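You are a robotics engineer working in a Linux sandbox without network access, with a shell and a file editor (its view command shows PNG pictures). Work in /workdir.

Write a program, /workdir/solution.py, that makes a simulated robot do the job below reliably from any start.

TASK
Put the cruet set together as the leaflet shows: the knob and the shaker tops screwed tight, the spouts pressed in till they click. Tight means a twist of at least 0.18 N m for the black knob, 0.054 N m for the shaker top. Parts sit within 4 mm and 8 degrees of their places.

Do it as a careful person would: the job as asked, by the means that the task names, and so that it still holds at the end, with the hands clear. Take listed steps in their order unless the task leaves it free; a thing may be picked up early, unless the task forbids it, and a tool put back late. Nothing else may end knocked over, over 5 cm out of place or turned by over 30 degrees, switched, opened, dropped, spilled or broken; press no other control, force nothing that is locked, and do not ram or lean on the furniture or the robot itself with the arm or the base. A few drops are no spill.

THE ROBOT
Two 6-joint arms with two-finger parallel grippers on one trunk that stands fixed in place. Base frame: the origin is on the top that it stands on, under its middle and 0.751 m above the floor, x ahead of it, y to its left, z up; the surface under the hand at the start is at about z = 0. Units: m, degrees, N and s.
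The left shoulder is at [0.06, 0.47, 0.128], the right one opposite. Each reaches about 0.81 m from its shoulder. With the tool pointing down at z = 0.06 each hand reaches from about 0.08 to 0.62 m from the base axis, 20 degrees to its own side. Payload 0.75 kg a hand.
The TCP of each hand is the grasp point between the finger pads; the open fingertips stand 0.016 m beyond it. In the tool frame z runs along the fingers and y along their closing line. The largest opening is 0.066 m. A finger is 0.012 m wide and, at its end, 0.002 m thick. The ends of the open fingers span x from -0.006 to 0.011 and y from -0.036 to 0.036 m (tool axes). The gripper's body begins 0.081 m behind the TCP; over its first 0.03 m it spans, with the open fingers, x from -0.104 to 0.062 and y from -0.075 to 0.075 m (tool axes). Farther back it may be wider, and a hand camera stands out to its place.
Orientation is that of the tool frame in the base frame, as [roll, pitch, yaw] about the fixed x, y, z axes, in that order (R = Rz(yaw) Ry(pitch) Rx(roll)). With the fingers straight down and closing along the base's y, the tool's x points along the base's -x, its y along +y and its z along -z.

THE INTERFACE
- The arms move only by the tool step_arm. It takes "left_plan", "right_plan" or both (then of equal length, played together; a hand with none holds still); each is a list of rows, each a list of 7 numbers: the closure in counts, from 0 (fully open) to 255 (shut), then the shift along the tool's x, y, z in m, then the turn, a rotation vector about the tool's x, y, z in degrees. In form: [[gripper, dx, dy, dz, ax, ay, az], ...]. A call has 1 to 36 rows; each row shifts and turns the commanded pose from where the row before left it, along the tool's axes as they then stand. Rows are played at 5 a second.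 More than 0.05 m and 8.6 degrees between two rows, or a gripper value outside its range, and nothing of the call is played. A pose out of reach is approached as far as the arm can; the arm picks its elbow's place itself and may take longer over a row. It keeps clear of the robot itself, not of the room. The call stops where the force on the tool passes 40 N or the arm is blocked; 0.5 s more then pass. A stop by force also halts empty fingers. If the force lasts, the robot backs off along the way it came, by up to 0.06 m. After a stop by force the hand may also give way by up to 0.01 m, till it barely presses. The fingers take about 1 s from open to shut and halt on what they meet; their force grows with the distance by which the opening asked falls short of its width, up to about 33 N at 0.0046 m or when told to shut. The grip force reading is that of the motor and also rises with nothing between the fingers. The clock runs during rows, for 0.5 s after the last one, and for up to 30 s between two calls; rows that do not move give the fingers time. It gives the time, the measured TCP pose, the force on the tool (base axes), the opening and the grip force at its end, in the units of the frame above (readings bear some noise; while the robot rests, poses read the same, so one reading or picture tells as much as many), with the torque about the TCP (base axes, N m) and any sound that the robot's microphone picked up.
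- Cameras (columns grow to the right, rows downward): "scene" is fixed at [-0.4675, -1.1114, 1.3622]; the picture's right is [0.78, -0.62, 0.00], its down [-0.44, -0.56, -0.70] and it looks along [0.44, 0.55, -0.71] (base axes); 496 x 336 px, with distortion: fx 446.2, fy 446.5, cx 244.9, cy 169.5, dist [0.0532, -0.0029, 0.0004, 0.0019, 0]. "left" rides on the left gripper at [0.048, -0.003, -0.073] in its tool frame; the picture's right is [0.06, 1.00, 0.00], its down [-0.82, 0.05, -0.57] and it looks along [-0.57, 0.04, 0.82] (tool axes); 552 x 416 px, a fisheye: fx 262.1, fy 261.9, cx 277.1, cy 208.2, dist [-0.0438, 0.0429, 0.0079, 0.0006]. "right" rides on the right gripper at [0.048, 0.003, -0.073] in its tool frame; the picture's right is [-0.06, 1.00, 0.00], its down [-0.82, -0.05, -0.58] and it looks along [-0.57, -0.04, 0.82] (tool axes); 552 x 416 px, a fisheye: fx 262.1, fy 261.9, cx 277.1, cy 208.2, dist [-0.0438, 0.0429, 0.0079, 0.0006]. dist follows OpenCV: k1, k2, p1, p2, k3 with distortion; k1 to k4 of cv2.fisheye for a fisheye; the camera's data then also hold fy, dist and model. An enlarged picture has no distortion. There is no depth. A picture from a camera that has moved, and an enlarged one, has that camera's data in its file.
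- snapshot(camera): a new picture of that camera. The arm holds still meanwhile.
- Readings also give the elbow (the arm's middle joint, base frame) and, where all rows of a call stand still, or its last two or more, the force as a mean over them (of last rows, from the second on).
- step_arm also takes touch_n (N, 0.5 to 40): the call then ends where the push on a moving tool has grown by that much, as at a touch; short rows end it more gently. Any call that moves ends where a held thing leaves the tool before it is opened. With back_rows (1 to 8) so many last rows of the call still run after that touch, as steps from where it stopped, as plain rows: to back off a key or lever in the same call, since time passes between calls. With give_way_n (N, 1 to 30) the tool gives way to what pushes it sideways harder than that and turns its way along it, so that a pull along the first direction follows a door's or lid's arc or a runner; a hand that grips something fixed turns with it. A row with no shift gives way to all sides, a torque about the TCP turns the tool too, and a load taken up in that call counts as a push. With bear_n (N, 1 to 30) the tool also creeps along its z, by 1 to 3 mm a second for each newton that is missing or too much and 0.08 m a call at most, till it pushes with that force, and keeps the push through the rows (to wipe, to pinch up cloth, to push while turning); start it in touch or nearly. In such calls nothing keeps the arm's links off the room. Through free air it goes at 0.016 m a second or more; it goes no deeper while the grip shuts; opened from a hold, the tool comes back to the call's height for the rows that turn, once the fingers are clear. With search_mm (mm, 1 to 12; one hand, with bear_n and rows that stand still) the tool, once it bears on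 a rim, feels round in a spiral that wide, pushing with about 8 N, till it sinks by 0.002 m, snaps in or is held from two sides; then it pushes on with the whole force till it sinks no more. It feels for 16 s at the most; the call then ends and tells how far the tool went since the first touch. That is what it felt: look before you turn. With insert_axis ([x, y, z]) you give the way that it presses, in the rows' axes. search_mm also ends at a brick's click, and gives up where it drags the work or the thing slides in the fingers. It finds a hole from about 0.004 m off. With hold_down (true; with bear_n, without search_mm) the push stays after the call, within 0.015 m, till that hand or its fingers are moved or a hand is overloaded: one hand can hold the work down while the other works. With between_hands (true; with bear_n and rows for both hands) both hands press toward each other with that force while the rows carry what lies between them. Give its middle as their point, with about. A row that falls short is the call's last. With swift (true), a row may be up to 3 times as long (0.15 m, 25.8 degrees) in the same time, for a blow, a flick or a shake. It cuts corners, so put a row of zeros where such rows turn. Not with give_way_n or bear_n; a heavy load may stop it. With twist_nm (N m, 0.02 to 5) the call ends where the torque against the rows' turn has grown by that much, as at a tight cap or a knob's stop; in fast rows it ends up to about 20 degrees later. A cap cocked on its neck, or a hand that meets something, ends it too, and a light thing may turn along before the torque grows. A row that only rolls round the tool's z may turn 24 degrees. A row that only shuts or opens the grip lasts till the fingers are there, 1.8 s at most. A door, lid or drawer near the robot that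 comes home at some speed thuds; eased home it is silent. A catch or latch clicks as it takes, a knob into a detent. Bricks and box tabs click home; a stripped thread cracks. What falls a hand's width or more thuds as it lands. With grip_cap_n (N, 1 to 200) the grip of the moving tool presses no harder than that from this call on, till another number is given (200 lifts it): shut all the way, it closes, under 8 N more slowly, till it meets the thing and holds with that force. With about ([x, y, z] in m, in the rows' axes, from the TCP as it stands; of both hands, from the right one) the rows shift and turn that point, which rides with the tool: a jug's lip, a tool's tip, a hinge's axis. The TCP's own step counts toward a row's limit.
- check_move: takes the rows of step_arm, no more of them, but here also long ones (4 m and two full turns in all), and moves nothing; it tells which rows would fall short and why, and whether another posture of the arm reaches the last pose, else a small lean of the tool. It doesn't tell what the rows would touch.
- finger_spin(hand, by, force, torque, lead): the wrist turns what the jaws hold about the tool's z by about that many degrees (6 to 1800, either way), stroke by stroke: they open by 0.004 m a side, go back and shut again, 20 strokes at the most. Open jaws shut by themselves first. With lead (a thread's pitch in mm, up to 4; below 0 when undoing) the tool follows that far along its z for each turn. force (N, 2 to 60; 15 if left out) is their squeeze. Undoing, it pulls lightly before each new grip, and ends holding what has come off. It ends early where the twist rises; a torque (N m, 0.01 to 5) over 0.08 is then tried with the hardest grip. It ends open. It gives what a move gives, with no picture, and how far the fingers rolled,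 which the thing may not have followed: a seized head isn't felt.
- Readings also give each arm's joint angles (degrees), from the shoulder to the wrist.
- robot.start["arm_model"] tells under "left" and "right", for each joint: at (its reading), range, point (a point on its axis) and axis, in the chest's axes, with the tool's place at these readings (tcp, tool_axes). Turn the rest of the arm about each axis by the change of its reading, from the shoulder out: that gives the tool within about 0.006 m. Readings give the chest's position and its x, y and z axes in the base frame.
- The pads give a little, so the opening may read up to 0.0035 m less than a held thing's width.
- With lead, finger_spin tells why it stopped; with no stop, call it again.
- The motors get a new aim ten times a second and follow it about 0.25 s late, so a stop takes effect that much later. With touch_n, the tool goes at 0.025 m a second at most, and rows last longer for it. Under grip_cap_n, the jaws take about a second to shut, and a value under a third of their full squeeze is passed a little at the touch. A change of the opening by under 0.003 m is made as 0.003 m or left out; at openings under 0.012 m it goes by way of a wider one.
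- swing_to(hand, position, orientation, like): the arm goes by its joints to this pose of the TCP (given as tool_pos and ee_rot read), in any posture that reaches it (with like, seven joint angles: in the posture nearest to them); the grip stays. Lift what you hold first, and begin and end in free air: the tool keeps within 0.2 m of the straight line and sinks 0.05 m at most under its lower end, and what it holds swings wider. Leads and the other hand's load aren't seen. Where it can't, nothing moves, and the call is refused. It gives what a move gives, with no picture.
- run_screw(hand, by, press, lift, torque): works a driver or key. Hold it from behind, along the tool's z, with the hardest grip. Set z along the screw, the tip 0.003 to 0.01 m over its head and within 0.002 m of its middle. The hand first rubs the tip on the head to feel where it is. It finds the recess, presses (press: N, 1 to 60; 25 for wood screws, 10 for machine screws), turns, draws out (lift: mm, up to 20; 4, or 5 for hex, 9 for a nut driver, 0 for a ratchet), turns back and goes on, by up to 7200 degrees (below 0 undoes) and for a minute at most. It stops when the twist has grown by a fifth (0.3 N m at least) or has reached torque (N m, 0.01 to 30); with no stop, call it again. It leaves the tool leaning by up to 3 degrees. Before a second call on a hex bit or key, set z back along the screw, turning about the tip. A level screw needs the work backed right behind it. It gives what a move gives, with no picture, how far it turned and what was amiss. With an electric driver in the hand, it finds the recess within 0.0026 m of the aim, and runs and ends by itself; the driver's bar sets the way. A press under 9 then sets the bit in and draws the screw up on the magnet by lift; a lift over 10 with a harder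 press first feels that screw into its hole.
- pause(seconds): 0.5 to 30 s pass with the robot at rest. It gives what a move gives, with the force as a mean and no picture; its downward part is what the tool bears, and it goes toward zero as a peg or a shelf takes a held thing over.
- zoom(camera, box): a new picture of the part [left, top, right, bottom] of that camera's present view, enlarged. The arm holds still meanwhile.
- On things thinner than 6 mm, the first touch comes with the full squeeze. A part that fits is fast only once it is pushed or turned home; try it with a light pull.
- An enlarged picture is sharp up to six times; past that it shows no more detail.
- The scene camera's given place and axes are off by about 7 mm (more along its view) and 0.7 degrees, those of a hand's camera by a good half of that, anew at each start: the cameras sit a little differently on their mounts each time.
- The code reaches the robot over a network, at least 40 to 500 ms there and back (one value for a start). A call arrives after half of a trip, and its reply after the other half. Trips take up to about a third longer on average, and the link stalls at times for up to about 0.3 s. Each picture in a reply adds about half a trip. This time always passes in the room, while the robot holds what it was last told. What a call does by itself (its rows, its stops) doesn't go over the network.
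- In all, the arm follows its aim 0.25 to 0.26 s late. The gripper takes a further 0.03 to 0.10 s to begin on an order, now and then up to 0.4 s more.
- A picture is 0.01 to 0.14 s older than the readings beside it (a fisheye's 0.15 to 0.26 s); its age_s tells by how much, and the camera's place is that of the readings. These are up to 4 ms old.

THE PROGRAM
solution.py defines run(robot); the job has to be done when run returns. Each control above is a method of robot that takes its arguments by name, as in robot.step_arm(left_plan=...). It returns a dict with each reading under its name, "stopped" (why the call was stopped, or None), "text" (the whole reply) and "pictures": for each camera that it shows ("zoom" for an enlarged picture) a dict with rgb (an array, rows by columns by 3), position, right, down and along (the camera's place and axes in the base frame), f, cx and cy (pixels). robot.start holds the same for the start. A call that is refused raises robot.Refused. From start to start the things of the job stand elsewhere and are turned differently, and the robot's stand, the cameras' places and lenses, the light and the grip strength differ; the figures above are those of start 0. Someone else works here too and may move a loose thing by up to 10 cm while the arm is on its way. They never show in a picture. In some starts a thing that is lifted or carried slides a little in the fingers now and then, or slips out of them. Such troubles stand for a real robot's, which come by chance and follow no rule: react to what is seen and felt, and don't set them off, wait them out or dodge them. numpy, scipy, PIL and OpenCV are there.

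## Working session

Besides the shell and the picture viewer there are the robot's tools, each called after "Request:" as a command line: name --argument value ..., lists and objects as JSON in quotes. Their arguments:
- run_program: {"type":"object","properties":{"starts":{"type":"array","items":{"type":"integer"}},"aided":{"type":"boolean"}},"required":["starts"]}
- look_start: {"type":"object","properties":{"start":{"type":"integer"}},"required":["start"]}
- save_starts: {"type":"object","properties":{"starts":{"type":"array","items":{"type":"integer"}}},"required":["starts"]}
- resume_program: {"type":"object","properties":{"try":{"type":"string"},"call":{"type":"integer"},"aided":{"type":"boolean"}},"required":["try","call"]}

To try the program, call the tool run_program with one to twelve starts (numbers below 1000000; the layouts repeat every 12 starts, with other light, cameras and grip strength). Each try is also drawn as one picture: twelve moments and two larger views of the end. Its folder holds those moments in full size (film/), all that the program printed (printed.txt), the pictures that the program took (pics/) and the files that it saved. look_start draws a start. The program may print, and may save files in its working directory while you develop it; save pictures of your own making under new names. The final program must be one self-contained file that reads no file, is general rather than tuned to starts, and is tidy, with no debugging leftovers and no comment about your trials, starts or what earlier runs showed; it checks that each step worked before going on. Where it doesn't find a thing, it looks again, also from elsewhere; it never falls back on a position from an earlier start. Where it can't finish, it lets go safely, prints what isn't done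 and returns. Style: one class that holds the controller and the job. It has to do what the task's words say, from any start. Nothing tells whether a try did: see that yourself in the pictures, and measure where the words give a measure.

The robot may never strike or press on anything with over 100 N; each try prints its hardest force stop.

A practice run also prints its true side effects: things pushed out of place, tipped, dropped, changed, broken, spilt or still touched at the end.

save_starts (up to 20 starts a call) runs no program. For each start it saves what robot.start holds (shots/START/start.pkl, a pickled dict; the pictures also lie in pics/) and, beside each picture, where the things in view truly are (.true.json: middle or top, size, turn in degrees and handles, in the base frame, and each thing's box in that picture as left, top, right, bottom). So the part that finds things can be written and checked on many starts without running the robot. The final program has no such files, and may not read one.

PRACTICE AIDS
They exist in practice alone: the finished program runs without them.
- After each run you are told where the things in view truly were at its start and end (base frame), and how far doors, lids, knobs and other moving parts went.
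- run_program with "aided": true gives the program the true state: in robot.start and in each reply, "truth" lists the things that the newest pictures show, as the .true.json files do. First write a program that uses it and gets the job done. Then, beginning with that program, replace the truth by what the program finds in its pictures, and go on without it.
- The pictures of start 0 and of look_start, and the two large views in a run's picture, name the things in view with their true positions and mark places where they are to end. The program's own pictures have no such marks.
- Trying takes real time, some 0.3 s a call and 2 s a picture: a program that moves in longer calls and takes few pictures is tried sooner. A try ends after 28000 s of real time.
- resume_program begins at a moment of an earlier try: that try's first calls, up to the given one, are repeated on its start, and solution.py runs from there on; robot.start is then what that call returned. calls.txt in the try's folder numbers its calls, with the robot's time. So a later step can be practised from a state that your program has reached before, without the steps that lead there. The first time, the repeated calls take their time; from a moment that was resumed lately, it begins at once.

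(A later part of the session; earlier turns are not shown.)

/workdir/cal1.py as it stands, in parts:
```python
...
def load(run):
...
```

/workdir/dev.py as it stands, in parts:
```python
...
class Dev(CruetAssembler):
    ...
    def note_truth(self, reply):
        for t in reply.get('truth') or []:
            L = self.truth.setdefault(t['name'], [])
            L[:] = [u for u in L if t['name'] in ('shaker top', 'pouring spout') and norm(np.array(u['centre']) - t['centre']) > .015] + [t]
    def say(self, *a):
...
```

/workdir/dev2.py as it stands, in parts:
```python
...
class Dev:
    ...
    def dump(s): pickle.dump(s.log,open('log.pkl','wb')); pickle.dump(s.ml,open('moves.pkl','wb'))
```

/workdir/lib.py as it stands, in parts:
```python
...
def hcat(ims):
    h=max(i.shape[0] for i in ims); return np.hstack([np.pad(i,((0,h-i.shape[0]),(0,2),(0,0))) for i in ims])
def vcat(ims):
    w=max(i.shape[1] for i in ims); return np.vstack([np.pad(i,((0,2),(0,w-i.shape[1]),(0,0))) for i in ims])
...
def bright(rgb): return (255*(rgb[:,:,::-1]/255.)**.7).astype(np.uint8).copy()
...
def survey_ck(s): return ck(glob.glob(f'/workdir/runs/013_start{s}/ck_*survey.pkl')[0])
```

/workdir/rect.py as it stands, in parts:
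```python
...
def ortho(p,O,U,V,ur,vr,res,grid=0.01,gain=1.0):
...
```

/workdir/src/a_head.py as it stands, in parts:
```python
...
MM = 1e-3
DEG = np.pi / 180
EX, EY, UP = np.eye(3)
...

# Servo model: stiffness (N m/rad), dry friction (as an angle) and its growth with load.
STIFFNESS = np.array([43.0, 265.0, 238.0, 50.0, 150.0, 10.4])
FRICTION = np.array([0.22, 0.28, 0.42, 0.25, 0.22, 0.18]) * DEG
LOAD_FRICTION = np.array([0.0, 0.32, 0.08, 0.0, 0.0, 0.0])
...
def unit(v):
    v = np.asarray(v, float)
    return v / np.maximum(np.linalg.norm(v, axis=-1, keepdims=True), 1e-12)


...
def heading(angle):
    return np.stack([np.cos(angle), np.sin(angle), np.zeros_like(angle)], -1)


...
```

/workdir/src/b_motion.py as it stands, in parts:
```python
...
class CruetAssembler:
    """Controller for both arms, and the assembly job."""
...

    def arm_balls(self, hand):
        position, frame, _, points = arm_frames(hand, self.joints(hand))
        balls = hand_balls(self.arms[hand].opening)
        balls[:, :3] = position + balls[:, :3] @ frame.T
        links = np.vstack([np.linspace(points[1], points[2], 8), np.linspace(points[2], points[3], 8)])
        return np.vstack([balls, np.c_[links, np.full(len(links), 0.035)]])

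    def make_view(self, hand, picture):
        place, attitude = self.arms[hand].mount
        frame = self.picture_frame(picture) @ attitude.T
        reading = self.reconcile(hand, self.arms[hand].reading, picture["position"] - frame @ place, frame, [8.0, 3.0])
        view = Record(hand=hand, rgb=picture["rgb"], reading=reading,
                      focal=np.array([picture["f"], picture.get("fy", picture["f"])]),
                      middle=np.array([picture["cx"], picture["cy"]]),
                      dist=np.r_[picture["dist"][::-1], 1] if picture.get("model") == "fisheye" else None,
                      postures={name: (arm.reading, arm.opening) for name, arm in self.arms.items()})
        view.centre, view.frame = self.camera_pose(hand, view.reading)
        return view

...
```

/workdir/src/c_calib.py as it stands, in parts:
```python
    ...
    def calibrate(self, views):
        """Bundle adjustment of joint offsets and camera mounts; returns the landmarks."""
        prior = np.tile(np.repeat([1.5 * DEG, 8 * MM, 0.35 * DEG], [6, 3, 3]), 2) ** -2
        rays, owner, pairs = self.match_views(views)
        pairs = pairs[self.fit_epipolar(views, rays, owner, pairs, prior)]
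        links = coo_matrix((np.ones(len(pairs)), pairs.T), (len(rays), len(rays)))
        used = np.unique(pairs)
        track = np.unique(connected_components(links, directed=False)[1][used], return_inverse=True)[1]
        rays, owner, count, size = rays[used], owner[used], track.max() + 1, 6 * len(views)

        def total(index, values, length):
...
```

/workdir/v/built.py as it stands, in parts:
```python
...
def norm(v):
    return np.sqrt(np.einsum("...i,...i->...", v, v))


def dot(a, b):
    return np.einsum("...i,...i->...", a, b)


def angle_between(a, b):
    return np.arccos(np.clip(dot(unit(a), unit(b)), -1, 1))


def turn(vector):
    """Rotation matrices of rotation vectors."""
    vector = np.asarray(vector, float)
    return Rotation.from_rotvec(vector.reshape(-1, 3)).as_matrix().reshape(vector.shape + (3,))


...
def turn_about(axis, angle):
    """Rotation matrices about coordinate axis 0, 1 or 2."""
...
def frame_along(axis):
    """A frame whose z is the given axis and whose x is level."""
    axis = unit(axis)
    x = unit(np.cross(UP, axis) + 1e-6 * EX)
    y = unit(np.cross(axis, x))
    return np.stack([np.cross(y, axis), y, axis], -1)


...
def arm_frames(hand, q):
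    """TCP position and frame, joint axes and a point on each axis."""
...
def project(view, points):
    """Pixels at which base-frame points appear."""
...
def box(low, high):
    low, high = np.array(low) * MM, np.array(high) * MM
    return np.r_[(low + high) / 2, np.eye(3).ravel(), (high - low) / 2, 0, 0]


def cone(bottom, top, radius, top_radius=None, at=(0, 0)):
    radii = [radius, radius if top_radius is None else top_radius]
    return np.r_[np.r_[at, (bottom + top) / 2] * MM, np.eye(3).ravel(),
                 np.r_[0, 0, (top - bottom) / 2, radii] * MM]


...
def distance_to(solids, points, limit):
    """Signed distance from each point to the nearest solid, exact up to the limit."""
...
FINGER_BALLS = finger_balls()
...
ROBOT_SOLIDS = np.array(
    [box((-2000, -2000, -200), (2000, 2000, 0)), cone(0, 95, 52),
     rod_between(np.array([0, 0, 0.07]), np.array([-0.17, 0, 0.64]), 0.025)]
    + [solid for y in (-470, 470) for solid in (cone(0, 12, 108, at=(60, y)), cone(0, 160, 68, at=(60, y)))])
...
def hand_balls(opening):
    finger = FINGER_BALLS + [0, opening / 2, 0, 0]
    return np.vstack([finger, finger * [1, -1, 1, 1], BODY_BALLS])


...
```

View /workdir/v/m.png

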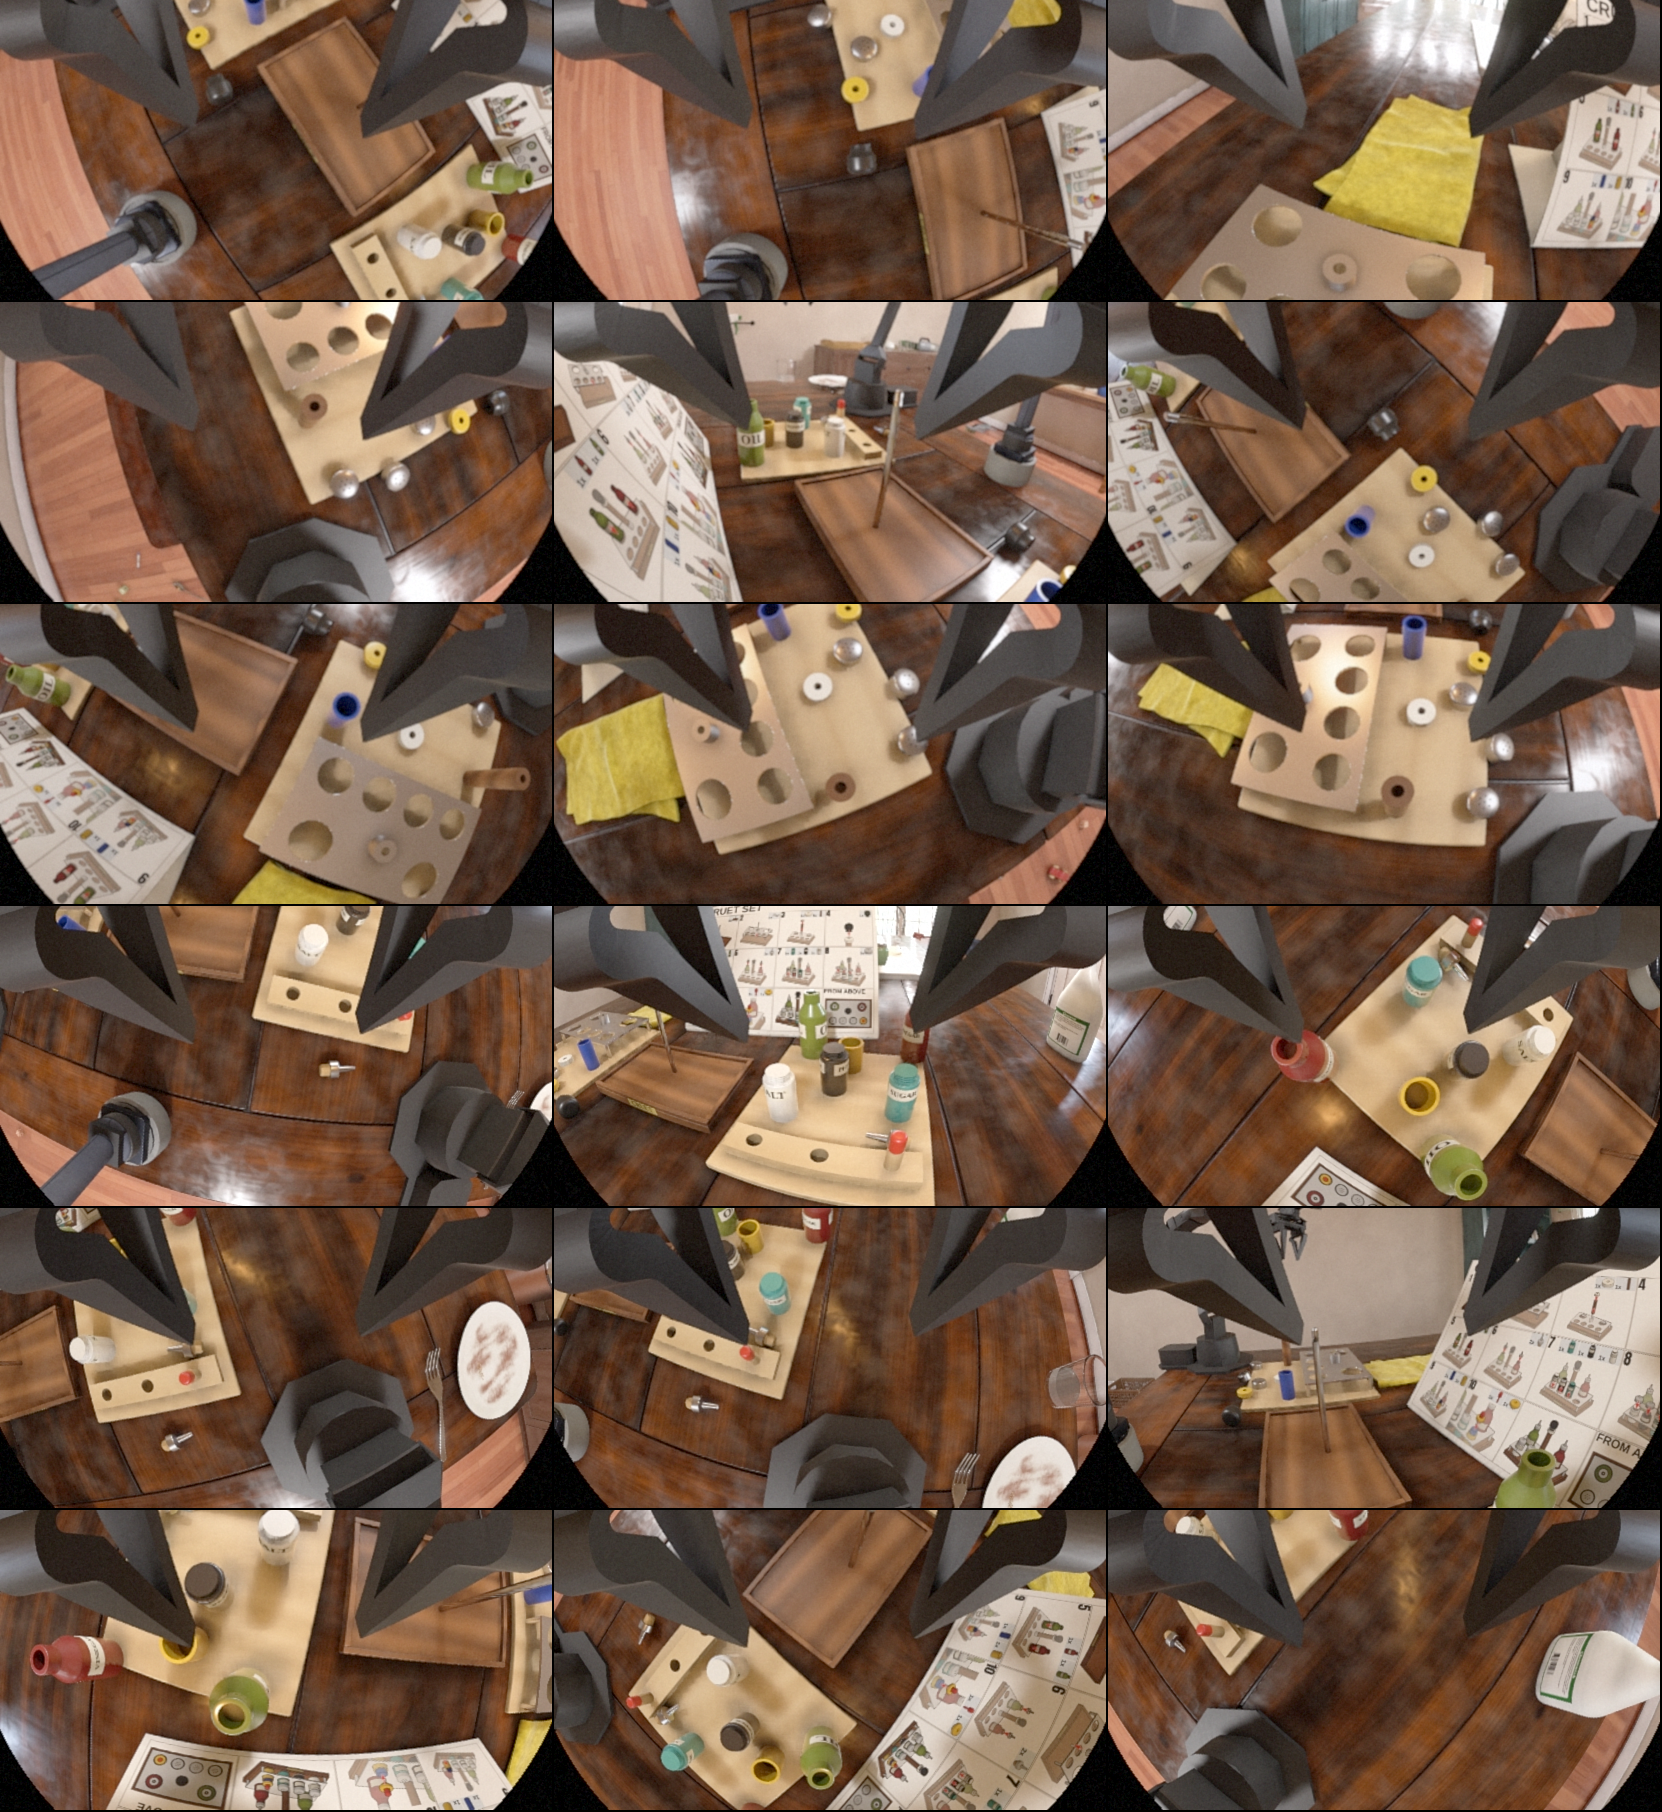

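```bash
cd /workdir; sed -i 's/prior = np.tile(np.repeat(\[1.5 \* DEG, 8 \* MM, 0.35 \* DEG\], \[6, 3, 3\]), 2) \*\* -2/prior = np.tile(ERROR_SIZES, 2) ** -2/' src/c_calib.py; python3 - <<'E'
s=open('/workdir/src/a_head.py').read()
s=s.replace('''
# Servo model''','''
# Usual size of the reading errors: joint offsets, then the camera's shift and turn on its mount.
ERROR_SIZES = np.r_[np.array([1.0, 0.5, 0.5, 2.5, 1.8, 2.5]) * DEG, np.array([6, 3, 6]) * MM, [0.23 * DEG] * 3]

# Servo model''',1).replace("[0.22, 0.28, 0.42, 0.25, 0.22, 0.18]","[0.19, 0.32, 0.35, 0.19, 0.21, 0.17]")
open('/workdir/src/a_head.py','w').write(s)
E
cat > t_prof.py <<'E'
from lib import *
from rect import ortho
log=pickle.load(open('runs/009_start0/log.pkl','rb'))[1:]
print([(i,l[0]) for i,l in enumerate(log) if l[0] not in('v','grip')])
Z={}
for i,l in enumerate(log): Z.setdefault(l[0],[]).append(l[2])
def side(p,base,axis,ur,vr,res=.00016,g=1.):
    axis=unit(axis); base=np.array(base); U=unit(np.cross(axis,p['C']-base))
    return ortho(p,base,U,axis,ur,vr,res,grid=.005,gain=g)
def ax(yaw): return heading(np.radians(float(yaw)))
ims=[side(Z['vinegar'][0],np.array([.437,-.453,.022])-.054*ax(-87),ax(-87),(-.03,.03),(-.006,.115),.0002,2),
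side(Z['sugar'][0],np.array([.12,-.344,.018])-.0335*ax(3),ax(3),(-.025,.025),(-.006,.075),.00014,2),
side(Z['spout'][0],np.array([.285,-.339,.022])-.024*ax(156),ax(156),(-.02,.02),(-.006,.055),.0001),
side(Z['rodtop'][0],[.294,.0066,.15],UP,(-.012,.012),(0,.04),.00007),
side(Z['knob'][-1],[.269,.26,.01],UP,(-.022,.022),(-.01,.05),.0001,1.5)]
ims2=[side(Z['lid'][0],[.205,.168,.01],UP,(-.022,.022),(-.01,.03),.0001),
side(Z['top'][0],[.205,.257,.01],UP,(-.03,.03),(-.015,.035),.00012),
side(Z['liner'][0],[.257,.211,.01],UP,(-.022,.022),(-.012,.066),.00018),
side(Z['salt'][0],[.339,-.18,.01],UP,(-.025,.025),(.03,.085),.00013),
side(Z['pot'][0],[.49,-.246,.018],ax(2),(-.025,.025),(-.04,.04),.0002)]
cv2.imwrite('v/m.png',vcat([hcat(ims),hcat(ims2)]))
E
python3 t_prof.py
```

```text
[(1, 'gripper0'), (2, 'fing0'), (4, 'gripper-90'), (5, 'fing-90'), (7, 'gripper90'), (8, 'fing90'), (10, 'oil'), (11, 'salt'), (12, 'pepper'), (14, 'vinegar'), (16, 'pot'), (18, 'spout'), (19, 'spout2'), (20, 'dipper'), (21, 'block'), (23, 'sugar'), (24, 'dipper'), (26, 'rodtop'), (27, 'stand'), (29, 'plate'), (31, 'rack'), (32, 'boss'), (34, 'rack'), (35, 'boss'), (36, 'stem'), (37, 'collar'), (38, 'knob'), (40, 'liner'), (41, 'lid'), (42, 'top'), (43, 'knob'), (45, 'liner'), (46, 'lid'), (47, 'top'), (48, 'collar'), (49, 'stem')]
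```

View /workdir/v/m.png

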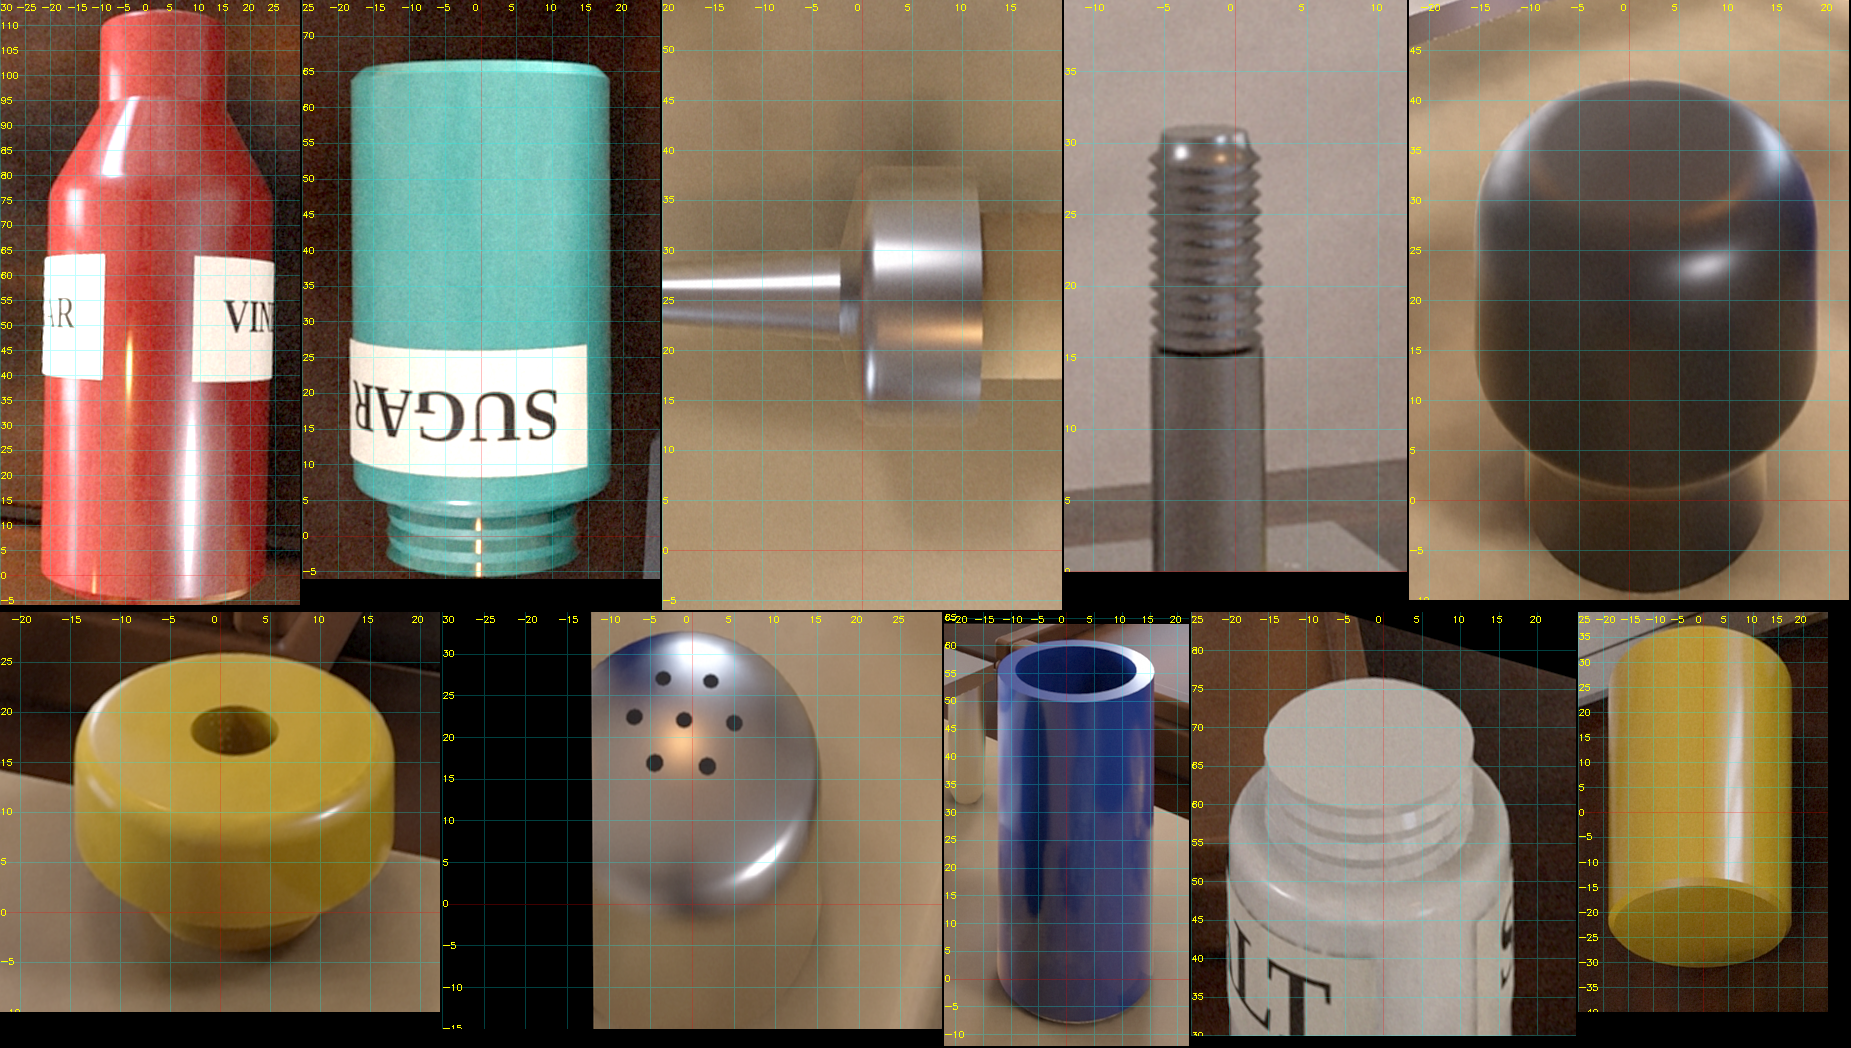

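```bash
cd /workdir/src; cat > a_x_shapes.py <<'E'


def ring(radius, height, spacing, at=(0, 0)):
    """Points, tangents and outward directions round a level circle (mm)."""
    count = max(int(2 * np.pi * radius / spacing), 10)
    outward = heading(np.arange(count) * 2 * np.pi / count)
    return np.r_[at, height] + radius * outward, np.cross(UP, outward), outward


def edge_rows(points, tangents, face, other_face, crease, concave=False):
    """Edge samples: point, tangent, both faces' normals, weight as a crease, and concavity."""
    columns = [np.broadcast_to(part, points.shape) for part in (points * MM, tangents, face, other_face)]
    return np.hstack(columns + [np.tile([crease, concave], (len(points), 1))])


def box_edges(low, high, spacing, inward=False):
    """The upright and top edges of a box (mm), or the rim of a recess."""
    corners = np.array([low[:2], (high[0], low[1]), high[:2], (low[0], high[1])], float)
    rows = []
    for start, end in zip(corners, np.roll(corners, -1, 0)):
        count = max(int(norm(end - start) / spacing), 1)
        line = start + (np.arange(count)[:, None] + 0.5) / count * (end - start)
        tangent = unit(np.r_[end - start, 0])
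        side = np.cross(tangent, UP) * (-1 if inward else 1)
        rows.append(edge_rows(np.c_[line, np.full(count, high[2])], tangent, side, UP, 0.7))
        rows.append(edge_rows(np.c_[line, np.full(count, low[2])], tangent, side, UP, 0.7, True))
    return np.vstack(rows)


def hole_edges(radius, height, spacing, at):
    points, tangents, outward = ring(radius, height, spacing, at)
    return edge_rows(points, tangents, -outward, UP, 0.7)


def turned_surface(profile, spacing, colours=()):
    """Edge, limb and skin samples of a profile (radius, height) turned about z."""
    profile = np.array(profile, float)
    sides = np.diff(profile, axis=0)
    normals = unit(sides[:, ::-1] * [1, -1])
    edges, limbs, skin = [], [np.zeros((0, 4))], []
    for (radius, height), before, after in zip(profile[1:], normals, normals[1:]):
        points, tangents, outward = ring(radius, height, spacing)
        faces = [normal[0] * outward + normal[1] * UP for normal in (before, after)]
        concave = before[0] * after[1] < before[1] * after[0]
        edges.append(edge_rows(points, tangents, *faces, 0.7 * (before @ after < 0.6), concave))
    for start, side, normal in zip(profile, sides, normals):
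        count = int(norm(side) / spacing + 0.5)
        if normal[0] > 0.05 and count:
            along = start + (np.arange(count)[:, None] + 0.5) / count * side
            limbs.append(np.c_[along * MM, np.tile(normal, (count, 1))])
        count = int(norm(side) / (2 * spacing)) + 1
        for radius, height in start + (np.arange(count)[:, None] + 0.5) / count * side:
            if normal[0] > -0.5 and colours:
                points, _, outward = ring(radius, height, 2 * spacing)
                area = 2 * np.pi * radius * norm(side) / count / len(points) * MM ** 2
                tint = int(len(colours) > 1 and height > colours[1])
                skin.append(np.c_[points * MM, normal[0] * outward + normal[1] * UP,
                                  np.tile([area, tint], (len(points), 1))])
    return np.vstack(edges), np.vstack(limbs), np.vstack(skin or [np.zeros((0, 8))])


def finish_shape(shape):
    """Add what follows from a shape's solids: its middle, reach and a filling of balls."""
    shape.solids = np.array(shape.solids)
    extent = shape.solids[:, 12:15] + shape.solids[:, 15:].max(1)[:, None] * [1, 1, 0]
    low, high = (shape.solids[:, :3] - extent).min(0), (shape.solids[:, :3] + extent).max(0)
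    shape.middle, shape.height = (low + high) / 2, high[2]
    shape.reach = norm(shape.edges[:, :3] - shape.middle).max()
    balls = []
    for solid in shape.solids:
        centre, half, radius = solid[:3], solid[12:15], solid[15:].max()
        if radius:
            size = min(radius * 0.5, half[2])
            for height in np.linspace(size - half[2], half[2] - size, int(half[2] / max(size, 0.006) * 1.2) + 1):
                girth = np.interp(height, [-half[2], half[2]], solid[15:])
                around = heading(np.arange(8) * np.pi / 4) * (girth - size) if radius > 0.005 else np.zeros((1, 3))
                balls += [np.r_[centre + point + height * UP, size if radius > 0.005 else radius] for point in around]
        else:
            size = half.min()
            grid = [np.linspace(size - h, h - size, int((h - size) / 0.011) + 1) for h in half]
            balls += [np.r_[centre + point, size] for point in itertools.product(*grid)]
    shape.balls = np.array(balls)
    return shape


def turned_shape(name, colours, profile, solids, spacing, mass, **traits):
    """A turned part; colours is one tint, or (lower tint, height, upper tint)."""
    edges, limbs, skin = turned_surface(profile, spacing, colours)
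    return finish_shape(Record(name=name, tints=colours[::2], edges=edges, limbs=limbs, skin=skin, turned=True,
                               profile=np.array(profile) * MM, solids=[cone(*row) for row in solids],
                               spacing=spacing * MM, mass=mass, **traits))


def flat_shape(name, tint, edges, solids, spacing, mass, skin, post=None):
    """A part with straight edges, and perhaps a turned post on its z axis."""
    limbs = np.zeros((0, 4))
    if post:
        rings, limbs, _ = turned_surface(post, 2.5)
        edges = edges + [rings]
    skin = np.array([(x * MM, y * MM, z * MM, 0, 0, 1, (3 * spacing * MM) ** 2, 0) for x, y, z in skin])
    return finish_shape(Record(name=name, tints=(tint,), edges=np.vstack(edges), limbs=limbs, skin=skin,
                               turned=False, solids=solids, spacing=spacing * MM, mass=mass))


def bottle_shape(name, tint):
    return turned_shape(name, (tint,), [(0, 0), (20, 0), (22, 2), (22, 76), (21, 79), (12.5, 96), (12.5, 107),
                                        (11.5, 108), (8.75, 108), (8.75, 100)],
                        [(0, 77, 22), (77, 96, 22, 12.5), (96, 108, 12.5)], 3.5, 0.1)


def caster_shape(name, tint):
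    return turned_shape(name, (tint,), [(0, 0), (16.5, 0), (18, 1.5), (18, 58), (17, 60.5), (13.2, 62), (13.2, 71), (0, 71)],
                        [(0, 61, 18), (61, 71, 13.2)], 3.0, 0.06)


def tube_shape(name, tint, radius, height, spacing):
    return turned_shape(name, (tint,), [(4.6, 3), (4.6, 0), (radius, 0), (radius, height), (4.6, height), (4.6, height - 3)],
                        [(0, height, radius)], spacing, 0.02)


# The stand and the rack have their origin under the rod, x toward the back and y to the left.
TRAY_FLOOR = 0.012
RACK_PLATE = 0.034
RACK_HOLES = {"oil": (22, 70, 23), "vinegar": (22, -70, 23), "salt": (-50, 78, 19), "pepper": (-50, 26, 19),
              "sugar": (-50, -26, 19), "pot": (-50, -78, 19)}
SHAPES = {shape.name: shape for shape in (
    flat_shape("stand", "wood",
               [box_edges((-87, -120, 0), (63, 120, 20), 6), box_edges((-80, -113, 12), (56, 113, 20), 6, True)],
               [box((-87, -120, 0), (63, 120, 12)), box((-87, -120, 12), (-80, 120, 20)), box((56, -120, 12), (63, 120, 20)),
                box((-87, -120, 12), (63, -113, 20)), box((-87, 113, 12), (63, 120, 20)), cone(12, 182, 4)], 6, 0.35,
               itertools.product(range(-66, 50, 18), range(-99, 100, 18), [12]),
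               post=[(4, 12), (4, 165), (3.7, 167), (3.7, 180), (2.8, 182), (0, 182)]),
    flat_shape("rack", "steel",
               [box_edges((-79, -112, 31), (55, 112, 34), 5)]
               + [hole_edges(radius, 34, 4, (x, y)) for x, y, radius in RACK_HOLES.values()],
               [box((-79, -112, 31), (55, 112, 34)), cone(34, 52, 12.5)]
               + [cone(0, 31, 4, at=(x, y)) for x in (-73, 49) for y in (-106, 106)], 5, 0.2,
               itertools.product((-74, -20, -8), range(-100, 101, 20), [34]),
               post=[(20, 34), (12.5, 34), (12.5, 52), (4.7, 52), (4.7, 48)]),
    tube_shape("stem", "wood", 11, 95, 3.0),
    tube_shape("collar", "white", 16, 10, 2.2),
    turned_shape("knob", ("black",), [(4, 4), (4, 0), (12, 0), (12, 10), (15, 11.5), (17, 15), (17, 28), (15.5, 32), (12, 34), (0, 34)],
                 [(0, 11, 12), (11, 30, 17), (30, 34, 17, 13)], 2.5, 0.03),
    bottle_shape("oil", "green"),
    bottle_shape("vinegar", "red"),
    turned_shape("spout", ("cork", 12, "metal"),
                 [(0, 0), (6.5, 0), (8.3, 2), (8.3, 12), (12.5, 12), (12.5, 23.5), (12, 24), (4, 24), (2.5, 48), (0, 48)],
                 [(0, 12, 8.3), (12, 24, 12.5), (24, 48, 4, 2.5)], 2.0, 0.015),
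    caster_shape("salt", "white"),
    caster_shape("pepper", "black"),
    caster_shape("sugar", "teal"),
    turned_shape("top", ("metal",), [(14, 4), (14, 0), (16, 0), (16, 12), (14, 16), (8, 18), (0, 18.5)],
                 [(0, 13, 16), (13, 18, 16, 11)], 2.2, 0.015),
    turned_shape("pot", ("yellow",), [(0, 0), (17, 0), (18, 1), (18, 46), (15, 46), (15, 36)], [(0, 46, 18)], 2.8, 0.04),
    turned_shape("liner", ("blue",), [(0, 0), (13, 0), (14, 1), (14, 54), (11, 54), (11, 44)], [(0, 54, 14)], 2.8, 0.02),
    turned_shape("lid", ("yellow",), [(4.3, 4), (4.3, 0), (8.5, 0), (10, 1.5), (10, 6), (16, 6), (16, 14.5), (14.5, 16),
                                      (4.3, 16), (4.3, 12)], [(0, 6, 10), (6, 16, 16)], 2.2, 0.01),
    turned_shape("dipper", ("scarlet",), [(0, 0), (3, 3), (3, 30), (7.5, 30), (7.5, 41), (5, 44), (0, 44)],
                 [(0, 30, 3), (30, 44, 7.5)], 1.8, 0.005),
)}


def outline(shape, eyes):
    """Edge samples of a shape as seen from eyes in its own frame: points, tangents, weights."""
    edges, eyes = shape.edges, eyes[:, None]
    sight = eyes - edges[:, :3]
    front, other = dot(sight, edges[:, 6:9]) > 0, dot(sight, edges[:, 9:12]) > 0
    weights = np.where(front & other, edges[:, 12], (front != other) * (1 - edges[:, 13]))
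    points = [np.broadcast_to(edges[:, :3], sight.shape)]
    tangents, weights = [np.broadcast_to(edges[:, 3:6], sight.shape)], [weights]
    radius, height, outward, upward = shape.limbs.T
    cos = (radius - upward / outward * (eyes[..., 2] - height)) / (norm(eyes[..., :2]) + 1e-9)
    for sign in (-1, 1):
        radial = heading(np.arctan2(eyes[..., 1], eyes[..., 0]) + sign * np.arccos(np.clip(cos, -1, 1)))
        points.append(radial * radius[:, None] + height[:, None] * UP)
        tangents.append(outward[:, None] * UP - upward[:, None] * radial)
        weights.append((abs(cos) < 1) * np.sqrt(1 - dot(unit(eyes - points[-1]), tangents[-1]) ** 2))
    points, tangents, weights = (np.concatenate(part, 1) for part in (points, tangents, weights))
    shown = np.nonzero(weights)
    steps = np.geomspace(2.5 * MM, 1.6 * shape.reach, 9)[:, None]
    probes = points[shown][:, None] + steps * unit(eyes[shown[0], 0] - points[shown])[:, None]
    weights[shown] *= distance_to(shape.solids, probes, 0).min(1) > -0.9 * MM
    return points, tangents, weights
E
cat > c_vision.py <<'E'

    # ------------------------------------------------------------------ fitting shapes to pictures

    @staticmethod
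    def pixel_size(view, point):
        """Width of a pixel at a point, in metres."""
        across = frame_along(point - view.centre)[:, :2].T * MM
        return MM / norm(project(view, point + across) - project(view, point)).mean()

    @staticmethod
    def tones(rgb):
        """Log brightness and two log colour ratios."""
        mix = np.array([[0.3, 0.5, 0.2], [1.0, -1.0, 0.0], [0.0, -1.0, 1.0]], np.float32)
        return np.log(rgb.astype(np.float32) + 10) @ mix.T

    @staticmethod
    def sample(image, pixels):
        pixels = np.clip(pixels, -5, 2000).astype(np.float32)
        return cv2.remap(image, pixels[..., 0], pixels[..., 1], cv2.INTER_LINEAR, borderMode=cv2.BORDER_REPLICATE)

    def view_balls(self, view):
        """Balls of both arms as they stood when a picture was taken."""
        found = []
        for hand, (reading, opening) in view.postures.items():
            position, frame, _, points = arm_frames(hand, reading + self.arms[hand].errors[:6])
            balls = hand_balls(opening)
            if hand == view.hand:
                balls = balls[:2 * len(FINGER_BALLS)]
            balls[:, :3] = position + balls[:, :3] @ frame.T
            links = np.vstack([np.linspace(points[1], points[2], 8), np.linspace(points[2], points[3], 8)[:-1]])
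            found += [balls * [1, 1, 1, 1.15] + [0, 0, 0, MM], np.c_[links, np.full(len(links), 0.035)]]
        return np.vstack(found)

    def unblocked(self, view, points, solids):
        """Which points lie inside a picture with nothing known in front of them."""
        pixels, offset = project(view, points), points - view.centre
        depth = norm(offset)
        rays = offset / depth[:, None]
        clear = ((pixels > 3) & (pixels < np.array(view.size) - 4)).all(1) & (rays @ view.frame[:, 2] > 0.42)
        if not clear.any():
            return clear
        balls = self.view_balls(view)
        towards = balls[:, :3] - view.centre
        along = rays @ towards.T
        covered = (dot(towards, towards) - along ** 2 < balls[:, 3] ** 2) & (along > 0) & (along < depth[:, None] + 2 * MM)
        clear &= ~covered.any(1)
        steps = np.r_[0.002, 0.005, np.arange(0.009, 0.05, 0.006), np.arange(0.054, 0.24, 0.012)]
        steps = np.minimum(steps, depth[clear, None] - 0.02)
        probes = points[clear, None] - steps[..., None] * rays[clear, None]
        clear[clear] = distance_to(solids, probes, 0).min(1) > -0.7 * MM
        return clear

    def patch(self, view, centre, radius, step):
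        """The picture redrawn on a square that faces the camera, with the points of that square."""
        axes = frame_along(centre - view.centre)
        marks = np.arange(-int(radius / step), int(radius / step) + 1) * step
        points = centre + marks[None, :, None] * axes[:, 0] + marks[:, None, None] * axes[:, 1]
        blur = 0.45 * step / self.pixel_size(view, centre)
        image = cv2.GaussianBlur(view.rgb, (0, 0), blur) if blur > 0.6 else view.rgb
        return self.tones(self.sample(image, project(view, points))), points, axes

    def search(self, shape, centre, views, frames, span, solids, count=3):
        """Best poses of a shape near a point, among given attitudes, by edge and tint votes."""
        step = shape.spacing / 2.2
        shifts = int(span / step / 2)
        marks = np.arange(-shifts, shifts + 1) * 2 * step
        moves = np.stack(np.meshgrid(marks, marks, marks, indexing="ij"), -1).reshape(-1, 3)
        moves = moves[norm(moves) <= span]
        slide = int(span / step) + 1
        total = np.zeros((len(frames), len(moves)), np.float32)
        for view in views:
            tones, square, axes = self.patch(view, centre, (shape.reach + span) * 1.15 + 4 * step, step)
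            size, depth = len(square), norm(centre - view.centre)
            coarse = square[::4, ::4] + (view.centre - square[::4, ::4]) * (shape.reach * 0.6 / depth)
            clear = self.unblocked(view, coarse.reshape(-1, 3), solids).reshape(coarse.shape[:2])
            if not clear.any():
                continue
            clear = np.kron(clear, np.ones((4, 4), np.float32))[2:, 2:]
            clear = np.pad(clear, (0, 2), "edge")[:size, :size]
            smooth = cv2.GaussianBlur(tones, (0, 0), 0.7) * np.float32([1, 1.6, 1.6])
            gx, gy = (cv2.Sobel(smooth, -1, *order, scale=0.125) for order in ((1, 0), (0, 1)))
            power = dot(gx, gx) + dot(gy, gy)
            scale = clear / (power + 0.35 * cv2.GaussianBlur(power, (0, 0), 2.0) + 0.02 ** 2)
            maps = np.dstack([(dot(gx, gx) - dot(gy, gy)) * scale, 2 * dot(gx, gy) * scale, -0.2 * clear])
            tints = np.dstack([self.tint_match(view, tones, tint) * clear for tint in shape.tints])

            def windows(image, points):
                local = (points + centre - view.centre) @ axes
                corner = np.rint(local[:, :2] / local[:, 2:] * depth / step).astype(int) + size // 2 - slide
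                corner = np.clip(corner, 0, size - 2 * slide - 1)
                strips = np.lib.stride_tricks.sliding_window_view(image, (2 * slide + 1, 2 * slide + 1), (1, 2))
                return strips[:, corner[:, 1], corner[:, 0]].reshape(len(image), len(points), (2 * slide + 1) ** 2)

            maps, tints = (np.ascontiguousarray(np.moveaxis(image, 2, 0), np.float32) for image in (maps, tints))
            eyes = (view.centre - centre) @ frames + shape.middle
            local = (moves + centre - view.centre) @ axes
            cell = np.clip(np.rint(local[:, :2] / local[:, 2:] * depth / step).astype(int) + slide, 0, 2 * slide)
            cell = cell[:, 1] * (2 * slide + 1) + cell[:, 0]
            trust = min(1.0, 1.1 * MM / self.pixel_size(view, centre))
            for k, (points, tangents, weights) in enumerate(zip(*outline(shape, eyes))):
                shown = weights > 0
                along = tangents[shown] @ frames[k].T @ axes
                angle = 2 * np.arctan2(along[:, 1], along[:, 0])
                mix = np.float32([-np.cos(angle), -np.sin(angle), np.ones_like(angle)] * weights[shown])
                votes = mix.ravel() @ windows(maps, (points[shown] - shape.middle) @ frames[k].T).reshape(mix.size, -1)
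                skin = shape.skin
                area = skin[:, 6] * dot(unit(eyes[k] - skin[:, :3]), skin[:, 3:6]) / (shape.spacing * TINT_BAND)
                skin, area = skin[area > 0], area[area > 0]
                mix = np.float32(area * (skin[:, 7] == np.arange(len(tints))[:, None]))
                votes += mix.ravel() @ windows(tints, (skin[:, :3] - shape.middle) @ frames[k].T).reshape(mix.size, -1)
                total[k] += trust * votes[cell]
        lowest = ((shape.edges[:, :3] - shape.middle) @ frames[:, 2].T).min(0)
        total[centre[2] + moves[:, 2] + lowest[:, None] < -2.5 * step] = -1e6
        poses = []
        for _ in range(count):
            k, m = np.unravel_index(total.argmax(), total.shape)
            poses.append((centre + moves[m] - frames[k] @ shape.middle, frames[k]))
            axis = 2 if shape.turned else 0
            alike = frames[:, :, axis] @ frames[k, :, axis] > np.cos(25 * DEG)
            total[np.ix_(alike, norm(moves - moves[m]) < 6 * MM)] = -1e6
        return poses

    def find_edges(self, view, image, points, tangents, window, grain):
        """For outline samples: the direction across, the offset to the best edge, and its strength."""
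        across = unit(np.cross(tangents, points - view.centre))
        pixels = project(view, points)
        side, ahead = ((project(view, points + grain * way) - pixels) for way in (across, tangents))
        half = int(2.2 * window / grain) + 2
        marks = np.arange(-half, half + 1)
        line = pixels[:, None] + marks[:, None] * side[:, None]
        tones = self.tones(sum(self.sample(image, line + k * ahead[:, None]).astype(np.float32) for k in (-2, -1, 0, 1, 2)) / 5)
        change = norm((tones[:, 2:] - tones[:, :-2]) * np.float32([1, 1.6, 1.6]))
        before, here, after = change[:, :-2], change[:, 1:-1], change[:, 2:]
        offsets = (marks[2:-2] + 0.5 * (after - before) / np.maximum(2 * here - before - after, 1e-6)) * grain
        strength = (here >= before) * (here > after) * here ** 2 / (here ** 2 + 0.06 ** 2 + 0.15 * change.max(1)[:, None] ** 2)
        best = np.arange(len(points)), (strength * np.exp(-0.5 * np.minimum((offsets / window) ** 2, 50))).argmax(1)
        return across, np.clip(offsets[best], -3 * window, 3 * window), np.minimum(1.15 * strength[best], 1)

    def refine(self, shape, position, frame, views, solids, window=2.5 * MM, prior=None):
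        """Pull a pose onto the edges in the pictures.

        The prior is a 6 x 6 information matrix for shift and turn about the shape's middle.
        """
        prior = np.diag(np.repeat([15 * MM, 25 * DEG], 3) ** -2) if prior is None else prior
        middle, moved = position + frame @ shape.middle, np.zeros(6)
        sights = []
        for view in views:
            pixel = self.pixel_size(view, middle)
            grain = max(0.7 * pixel, 0.25 * MM)
            sights.append(Record(view=view, grain=grain, clear=None, image=view.rgb if grain < 1.3 * pixel
                                 else cv2.GaussianBlur(view.rgb, (0, 0), 0.45 * grain / pixel)))
        for round_ in range(8):
            information, pull, tally = prior.copy(), -prior @ moved, []
            for sight in sights:
                view, reach = sight.view, max(window * 0.72 ** round_, 0.45 * MM, 1.1 * sight.grain)
                points, tangents, weights = (part[0] for part in outline(shape, ((view.centre - position) @ frame)[None]))
                points, tangents = position + points @ frame.T, tangents @ frame.T
                if round_ in (0, 4):
                    sight.clear = weights > 0
                    sight.clear[sight.clear] = self.unblocked(view, points[sight.clear], solids)
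                shown = sight.clear & (weights > 0)
                if shown.sum() < 4:
                    tally.append((0, 0, 0))
                    continue
                across, offsets, strength = self.find_edges(view, sight.image, points[shown], tangents[shown], reach, sight.grain)
                agree = weights[shown] * strength * np.exp(-0.25 * (offsets / reach) ** 2)
                rows = np.hstack([across, np.cross(points[shown] - middle, across)])
                weighted = rows.T * agree / (0.6 * MM + sight.grain) ** 2
                information += weighted @ rows
                pull += weighted @ offsets
                tally.append(((agree * np.exp(-0.25 * (offsets / reach) ** 2)).sum(), weights[shown].sum(), weights.sum()))
            step = np.linalg.solve(information, pull)
            moved += step
            middle, frame = middle + step[:3], turn(step[3:]) @ frame
            position = middle - frame @ shape.middle
        tally = np.array(tally, float).reshape(-1, 3)
        return Record(shape=shape, position=position, frame=frame, spread=np.linalg.inv(information), tally=tally,
                      support=tally[:, 0].sum() / (tally[:, 1].sum() + 3),
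                      sightings=(tally[:, 1] / (tally[:, 2] + 1e-9)).sum())

E
cat >> a_x_shapes.py <<'E'


def attitudes(tilts, step):
    """Frames whose z has one of the given tilts from upright, all round in even steps (degrees)."""
    axes = []
    for tilt in np.array(tilts) * DEG:
        count = max(int(360 * np.sin(tilt) / step + 0.5), 1)
        axes += list(heading(np.arange(count) * 2 * np.pi / count) * np.sin(tilt) + np.cos(tilt) * UP)
    return frame_along(np.array(axes))


TINT_BAND = 6 * MM
E
cd ..; python3 - <<'E'
s=open('/workdir/src/b_motion.py').read()
a=s.index('    def arm_balls'); b=s.index('    def make_view')
s=s[:a]+s[b:]
s=s.replace('rgb=picture["rgb"], reading=reading,','rgb=picture["rgb"], size=picture["rgb"].shape[1::-1], reading=reading,')
open('/workdir/src/b_motion.py','w').write(s)
E
cat >> lib.py <<'E'
_ck=ck
def ck(path):
    j=_ck(path)
    for v in j.views: v.size=v.rgb.shape[1::-1]
    return j
NAMES={'cruet stand':'stand','holed rack':'rack','wooden stem':'stem','white collar':'collar','oil bottle':'oil','vinegar bottle':'vinegar','salt caster':'salt','pepper caster':'pepper','sugar caster':'sugar','mustard pot':'pot','blue liner':'liner','mustard lid':'lid','mustard dipper':'dipper','black knob':'knob','pouring spout':'spout','shaker top':'top'}
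def draw(j,view,fit,size=220,solids=None,zoom=1.35,rad=None):
    sh=fit.shape; c=fit.position+fit.frame@sh.middle; ax=frame_along(c-view.centre); rad=rad or sh.reach*zoom
    m=np.linspace(-rad,rad,size); P=c+m[None,:,None]*ax[:,0]*-1+m[:,None,None]*ax[:,1]*-1
    im=bright(j.sample(view.rgb,project(view,P)))
    p,t,w=(a[0] for a in outline(sh,((view.centre-fit.position)@fit.frame)[None])); p=fit.position+p[w>0]@fit.frame.T
    ok=j.unblocked(view,p,ROBOT_SOLIDS if solids is None else solids)
    l=(p-view.centre)@ax; uv=-l[:,:2]/l[:,2:]*norm(c-view.centre)/rad*(size-1)/2+(size-1)/2
    for q,o in zip(uv,ok): cv2.circle(im,tuple(np.round(q*16).astype(int).tolist()),12,(255,0,255) if o else (128,64,0),-1,cv2.LINE_AA,4)
    return im
def label(im,t): cv2.putText(im,t,(2,11),0,.38,(0,255,255),1); return im
E
cat > t_fit.py <<'E'
from lib import *
CruetAssembler.tint_match=lambda s,v,t,k: t[...,0]*0
def bestviews(j,c,n=5):
    sc=[]
    for v in j.views:
        P=c+np.array([[0,0,0],[1,0,0],[-1,0,0],[0,1,0],[0,-1,0],[0,0,1]])*.015
        sc.append(j.unblocked(v,P,ROBOT_SOLIDS).mean()**2/norm(c-v.centre))
    return [j.views[i] for i in np.argsort(sc)[::-1][:n]]
if __name__=='__main__':
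  out={}
  for s in map(int,sys.argv[1:]):
    j=survey_ck(s); ims=[]; out[s]=[]
    for n,L in j.truth.items():
      for t in L:
        sh=SHAPES[NAMES[n]]; c=np.array(t['centre']); V=bestviews(j,c); t0=time.process_time()
        if not sh.turned:
            F=turn_about(2,(t['yaw']+90)*DEG); P=[(c-F@sh.middle,F)]
        else: P=j.search(sh,c,V,attitudes([0] if t['tilt']==0 else [t['tilt'],180-t['tilt']],12),.004,ROBOT_SOLIDS)
        t1=time.process_time()
        f=max((j.refine(sh,p,F,V,ROBOT_SOLIDS) for p,F in P),key=lambda f:f.support)
        if len(sys.argv)<3: print('%-8s sup %.2f seen %.1f'%(sh.name,f.support,f.sightings),(f.position+f.frame@sh.middle-c)*1e3,'tilt %.1f (%d)'%(angle_between(f.frame[:,2],UP)/DEG,t['tilt']),np.sqrt(np.diag(f.spread))[:3]*1e3,'t %.2f %.2f'%(t1-t0,time.process_time()-t1))
        ims+=[label(draw(j,v,f,200),sh.name) for v in V[:3]]
        out[s].append((sh.name,f.position,f.frame,f.support,t))
    cv2.imwrite('v/m.png',grid(ims,9))
  pickle.dump(out,open('v/fits.pkl','wb'))
E
python3 t_fit.py 6
```

```text
stand    sup 0.36 seen 4.4 [ 0.48 -0.98 -1.5 ] tilt 0.3 (0) [0.09 0.11 0.12] t 0.00 0.08
rack     sup 0.30 seen 4.7 [ 1.85 -2.22  0.42] tilt 1.0 (0) [0.12 0.1  0.13] t 0.00 0.07
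stem     sup 0.65 seen 5.0 [ 7.81 -1.4   0.41] tilt 0.9 (0) [0.14 0.18 0.33] t 0.02 0.10
collar   sup 0.63 seen 5.0 [ 7.   -2.05  1.05] tilt 4.4 (0) [0.14 0.16 0.29] t 0.01 0.09
oil      sup 0.58 seen 4.8 [ 3.37 -2.86  0.82] tilt 1.0 (0) [0.14 0.14 0.3 ] t 0.02 0.11
vinegar  sup 0.66 seen 4.7 [ 1.59 -3.86  2.17] tilt 0.4 (0) [0.13 0.13 0.26] t 0.02 0.11
salt     sup 0.61 seen 5.0 [ 2.57 -2.04  0.94] tilt 1.0 (0) [0.14 0.12 0.26] t 0.02 0.12
pepper   sup 0.58 seen 4.9 [ 3.22 -3.   -0.75] tilt 2.6 (0) [0.15 0.14 0.25] t 0.02 0.11
sugar    sup 0.54 seen 5.0 [ 1.53 -2.83 -0.72] tilt 1.9 (0) [0.16 0.16 0.23] t 0.02 0.11
pot      sup 0.55 seen 5.0 [ 1.49 -2.27  1.62] tilt 2.6 (0) [0.17 0.16 0.24] t 0.01 0.10
liner    sup 0.43 seen 5.0 [ 5.44 -2.48  2.96] tilt 3.5 (0) [0.15 0.2  0.3 ] t 0.01 0.10
lid      sup 0.64 seen 4.8 [ 4.23 -1.12 -0.61] tilt 2.9 (0) [0.2  0.2  0.36] t 0.01 0.09
dipper   sup 0.57 seen 4.8 [ 1.3   0.9  -1.43] tilt 9.4 (0) [0.25 0.17 0.34] t 0.02 0.09
knob     sup 0.54 seen 5.0 [ 5.72 -1.02 -0.88] tilt 89.2 (90) [0.19 0.12 0.34] t 0.10 0.11
spout    sup 0.72 seen 4.8 [ 2.99 -0.8  -0.29] tilt 90.0 (91) [0.13 0.13 0.26] t 0.11 0.12
spout    sup 0.65 seen 4.6 [ 2.11 -2.09 -0.07] tilt 90.5 (91) [0.12 0.13 0.21] t 0.11 0.12
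```

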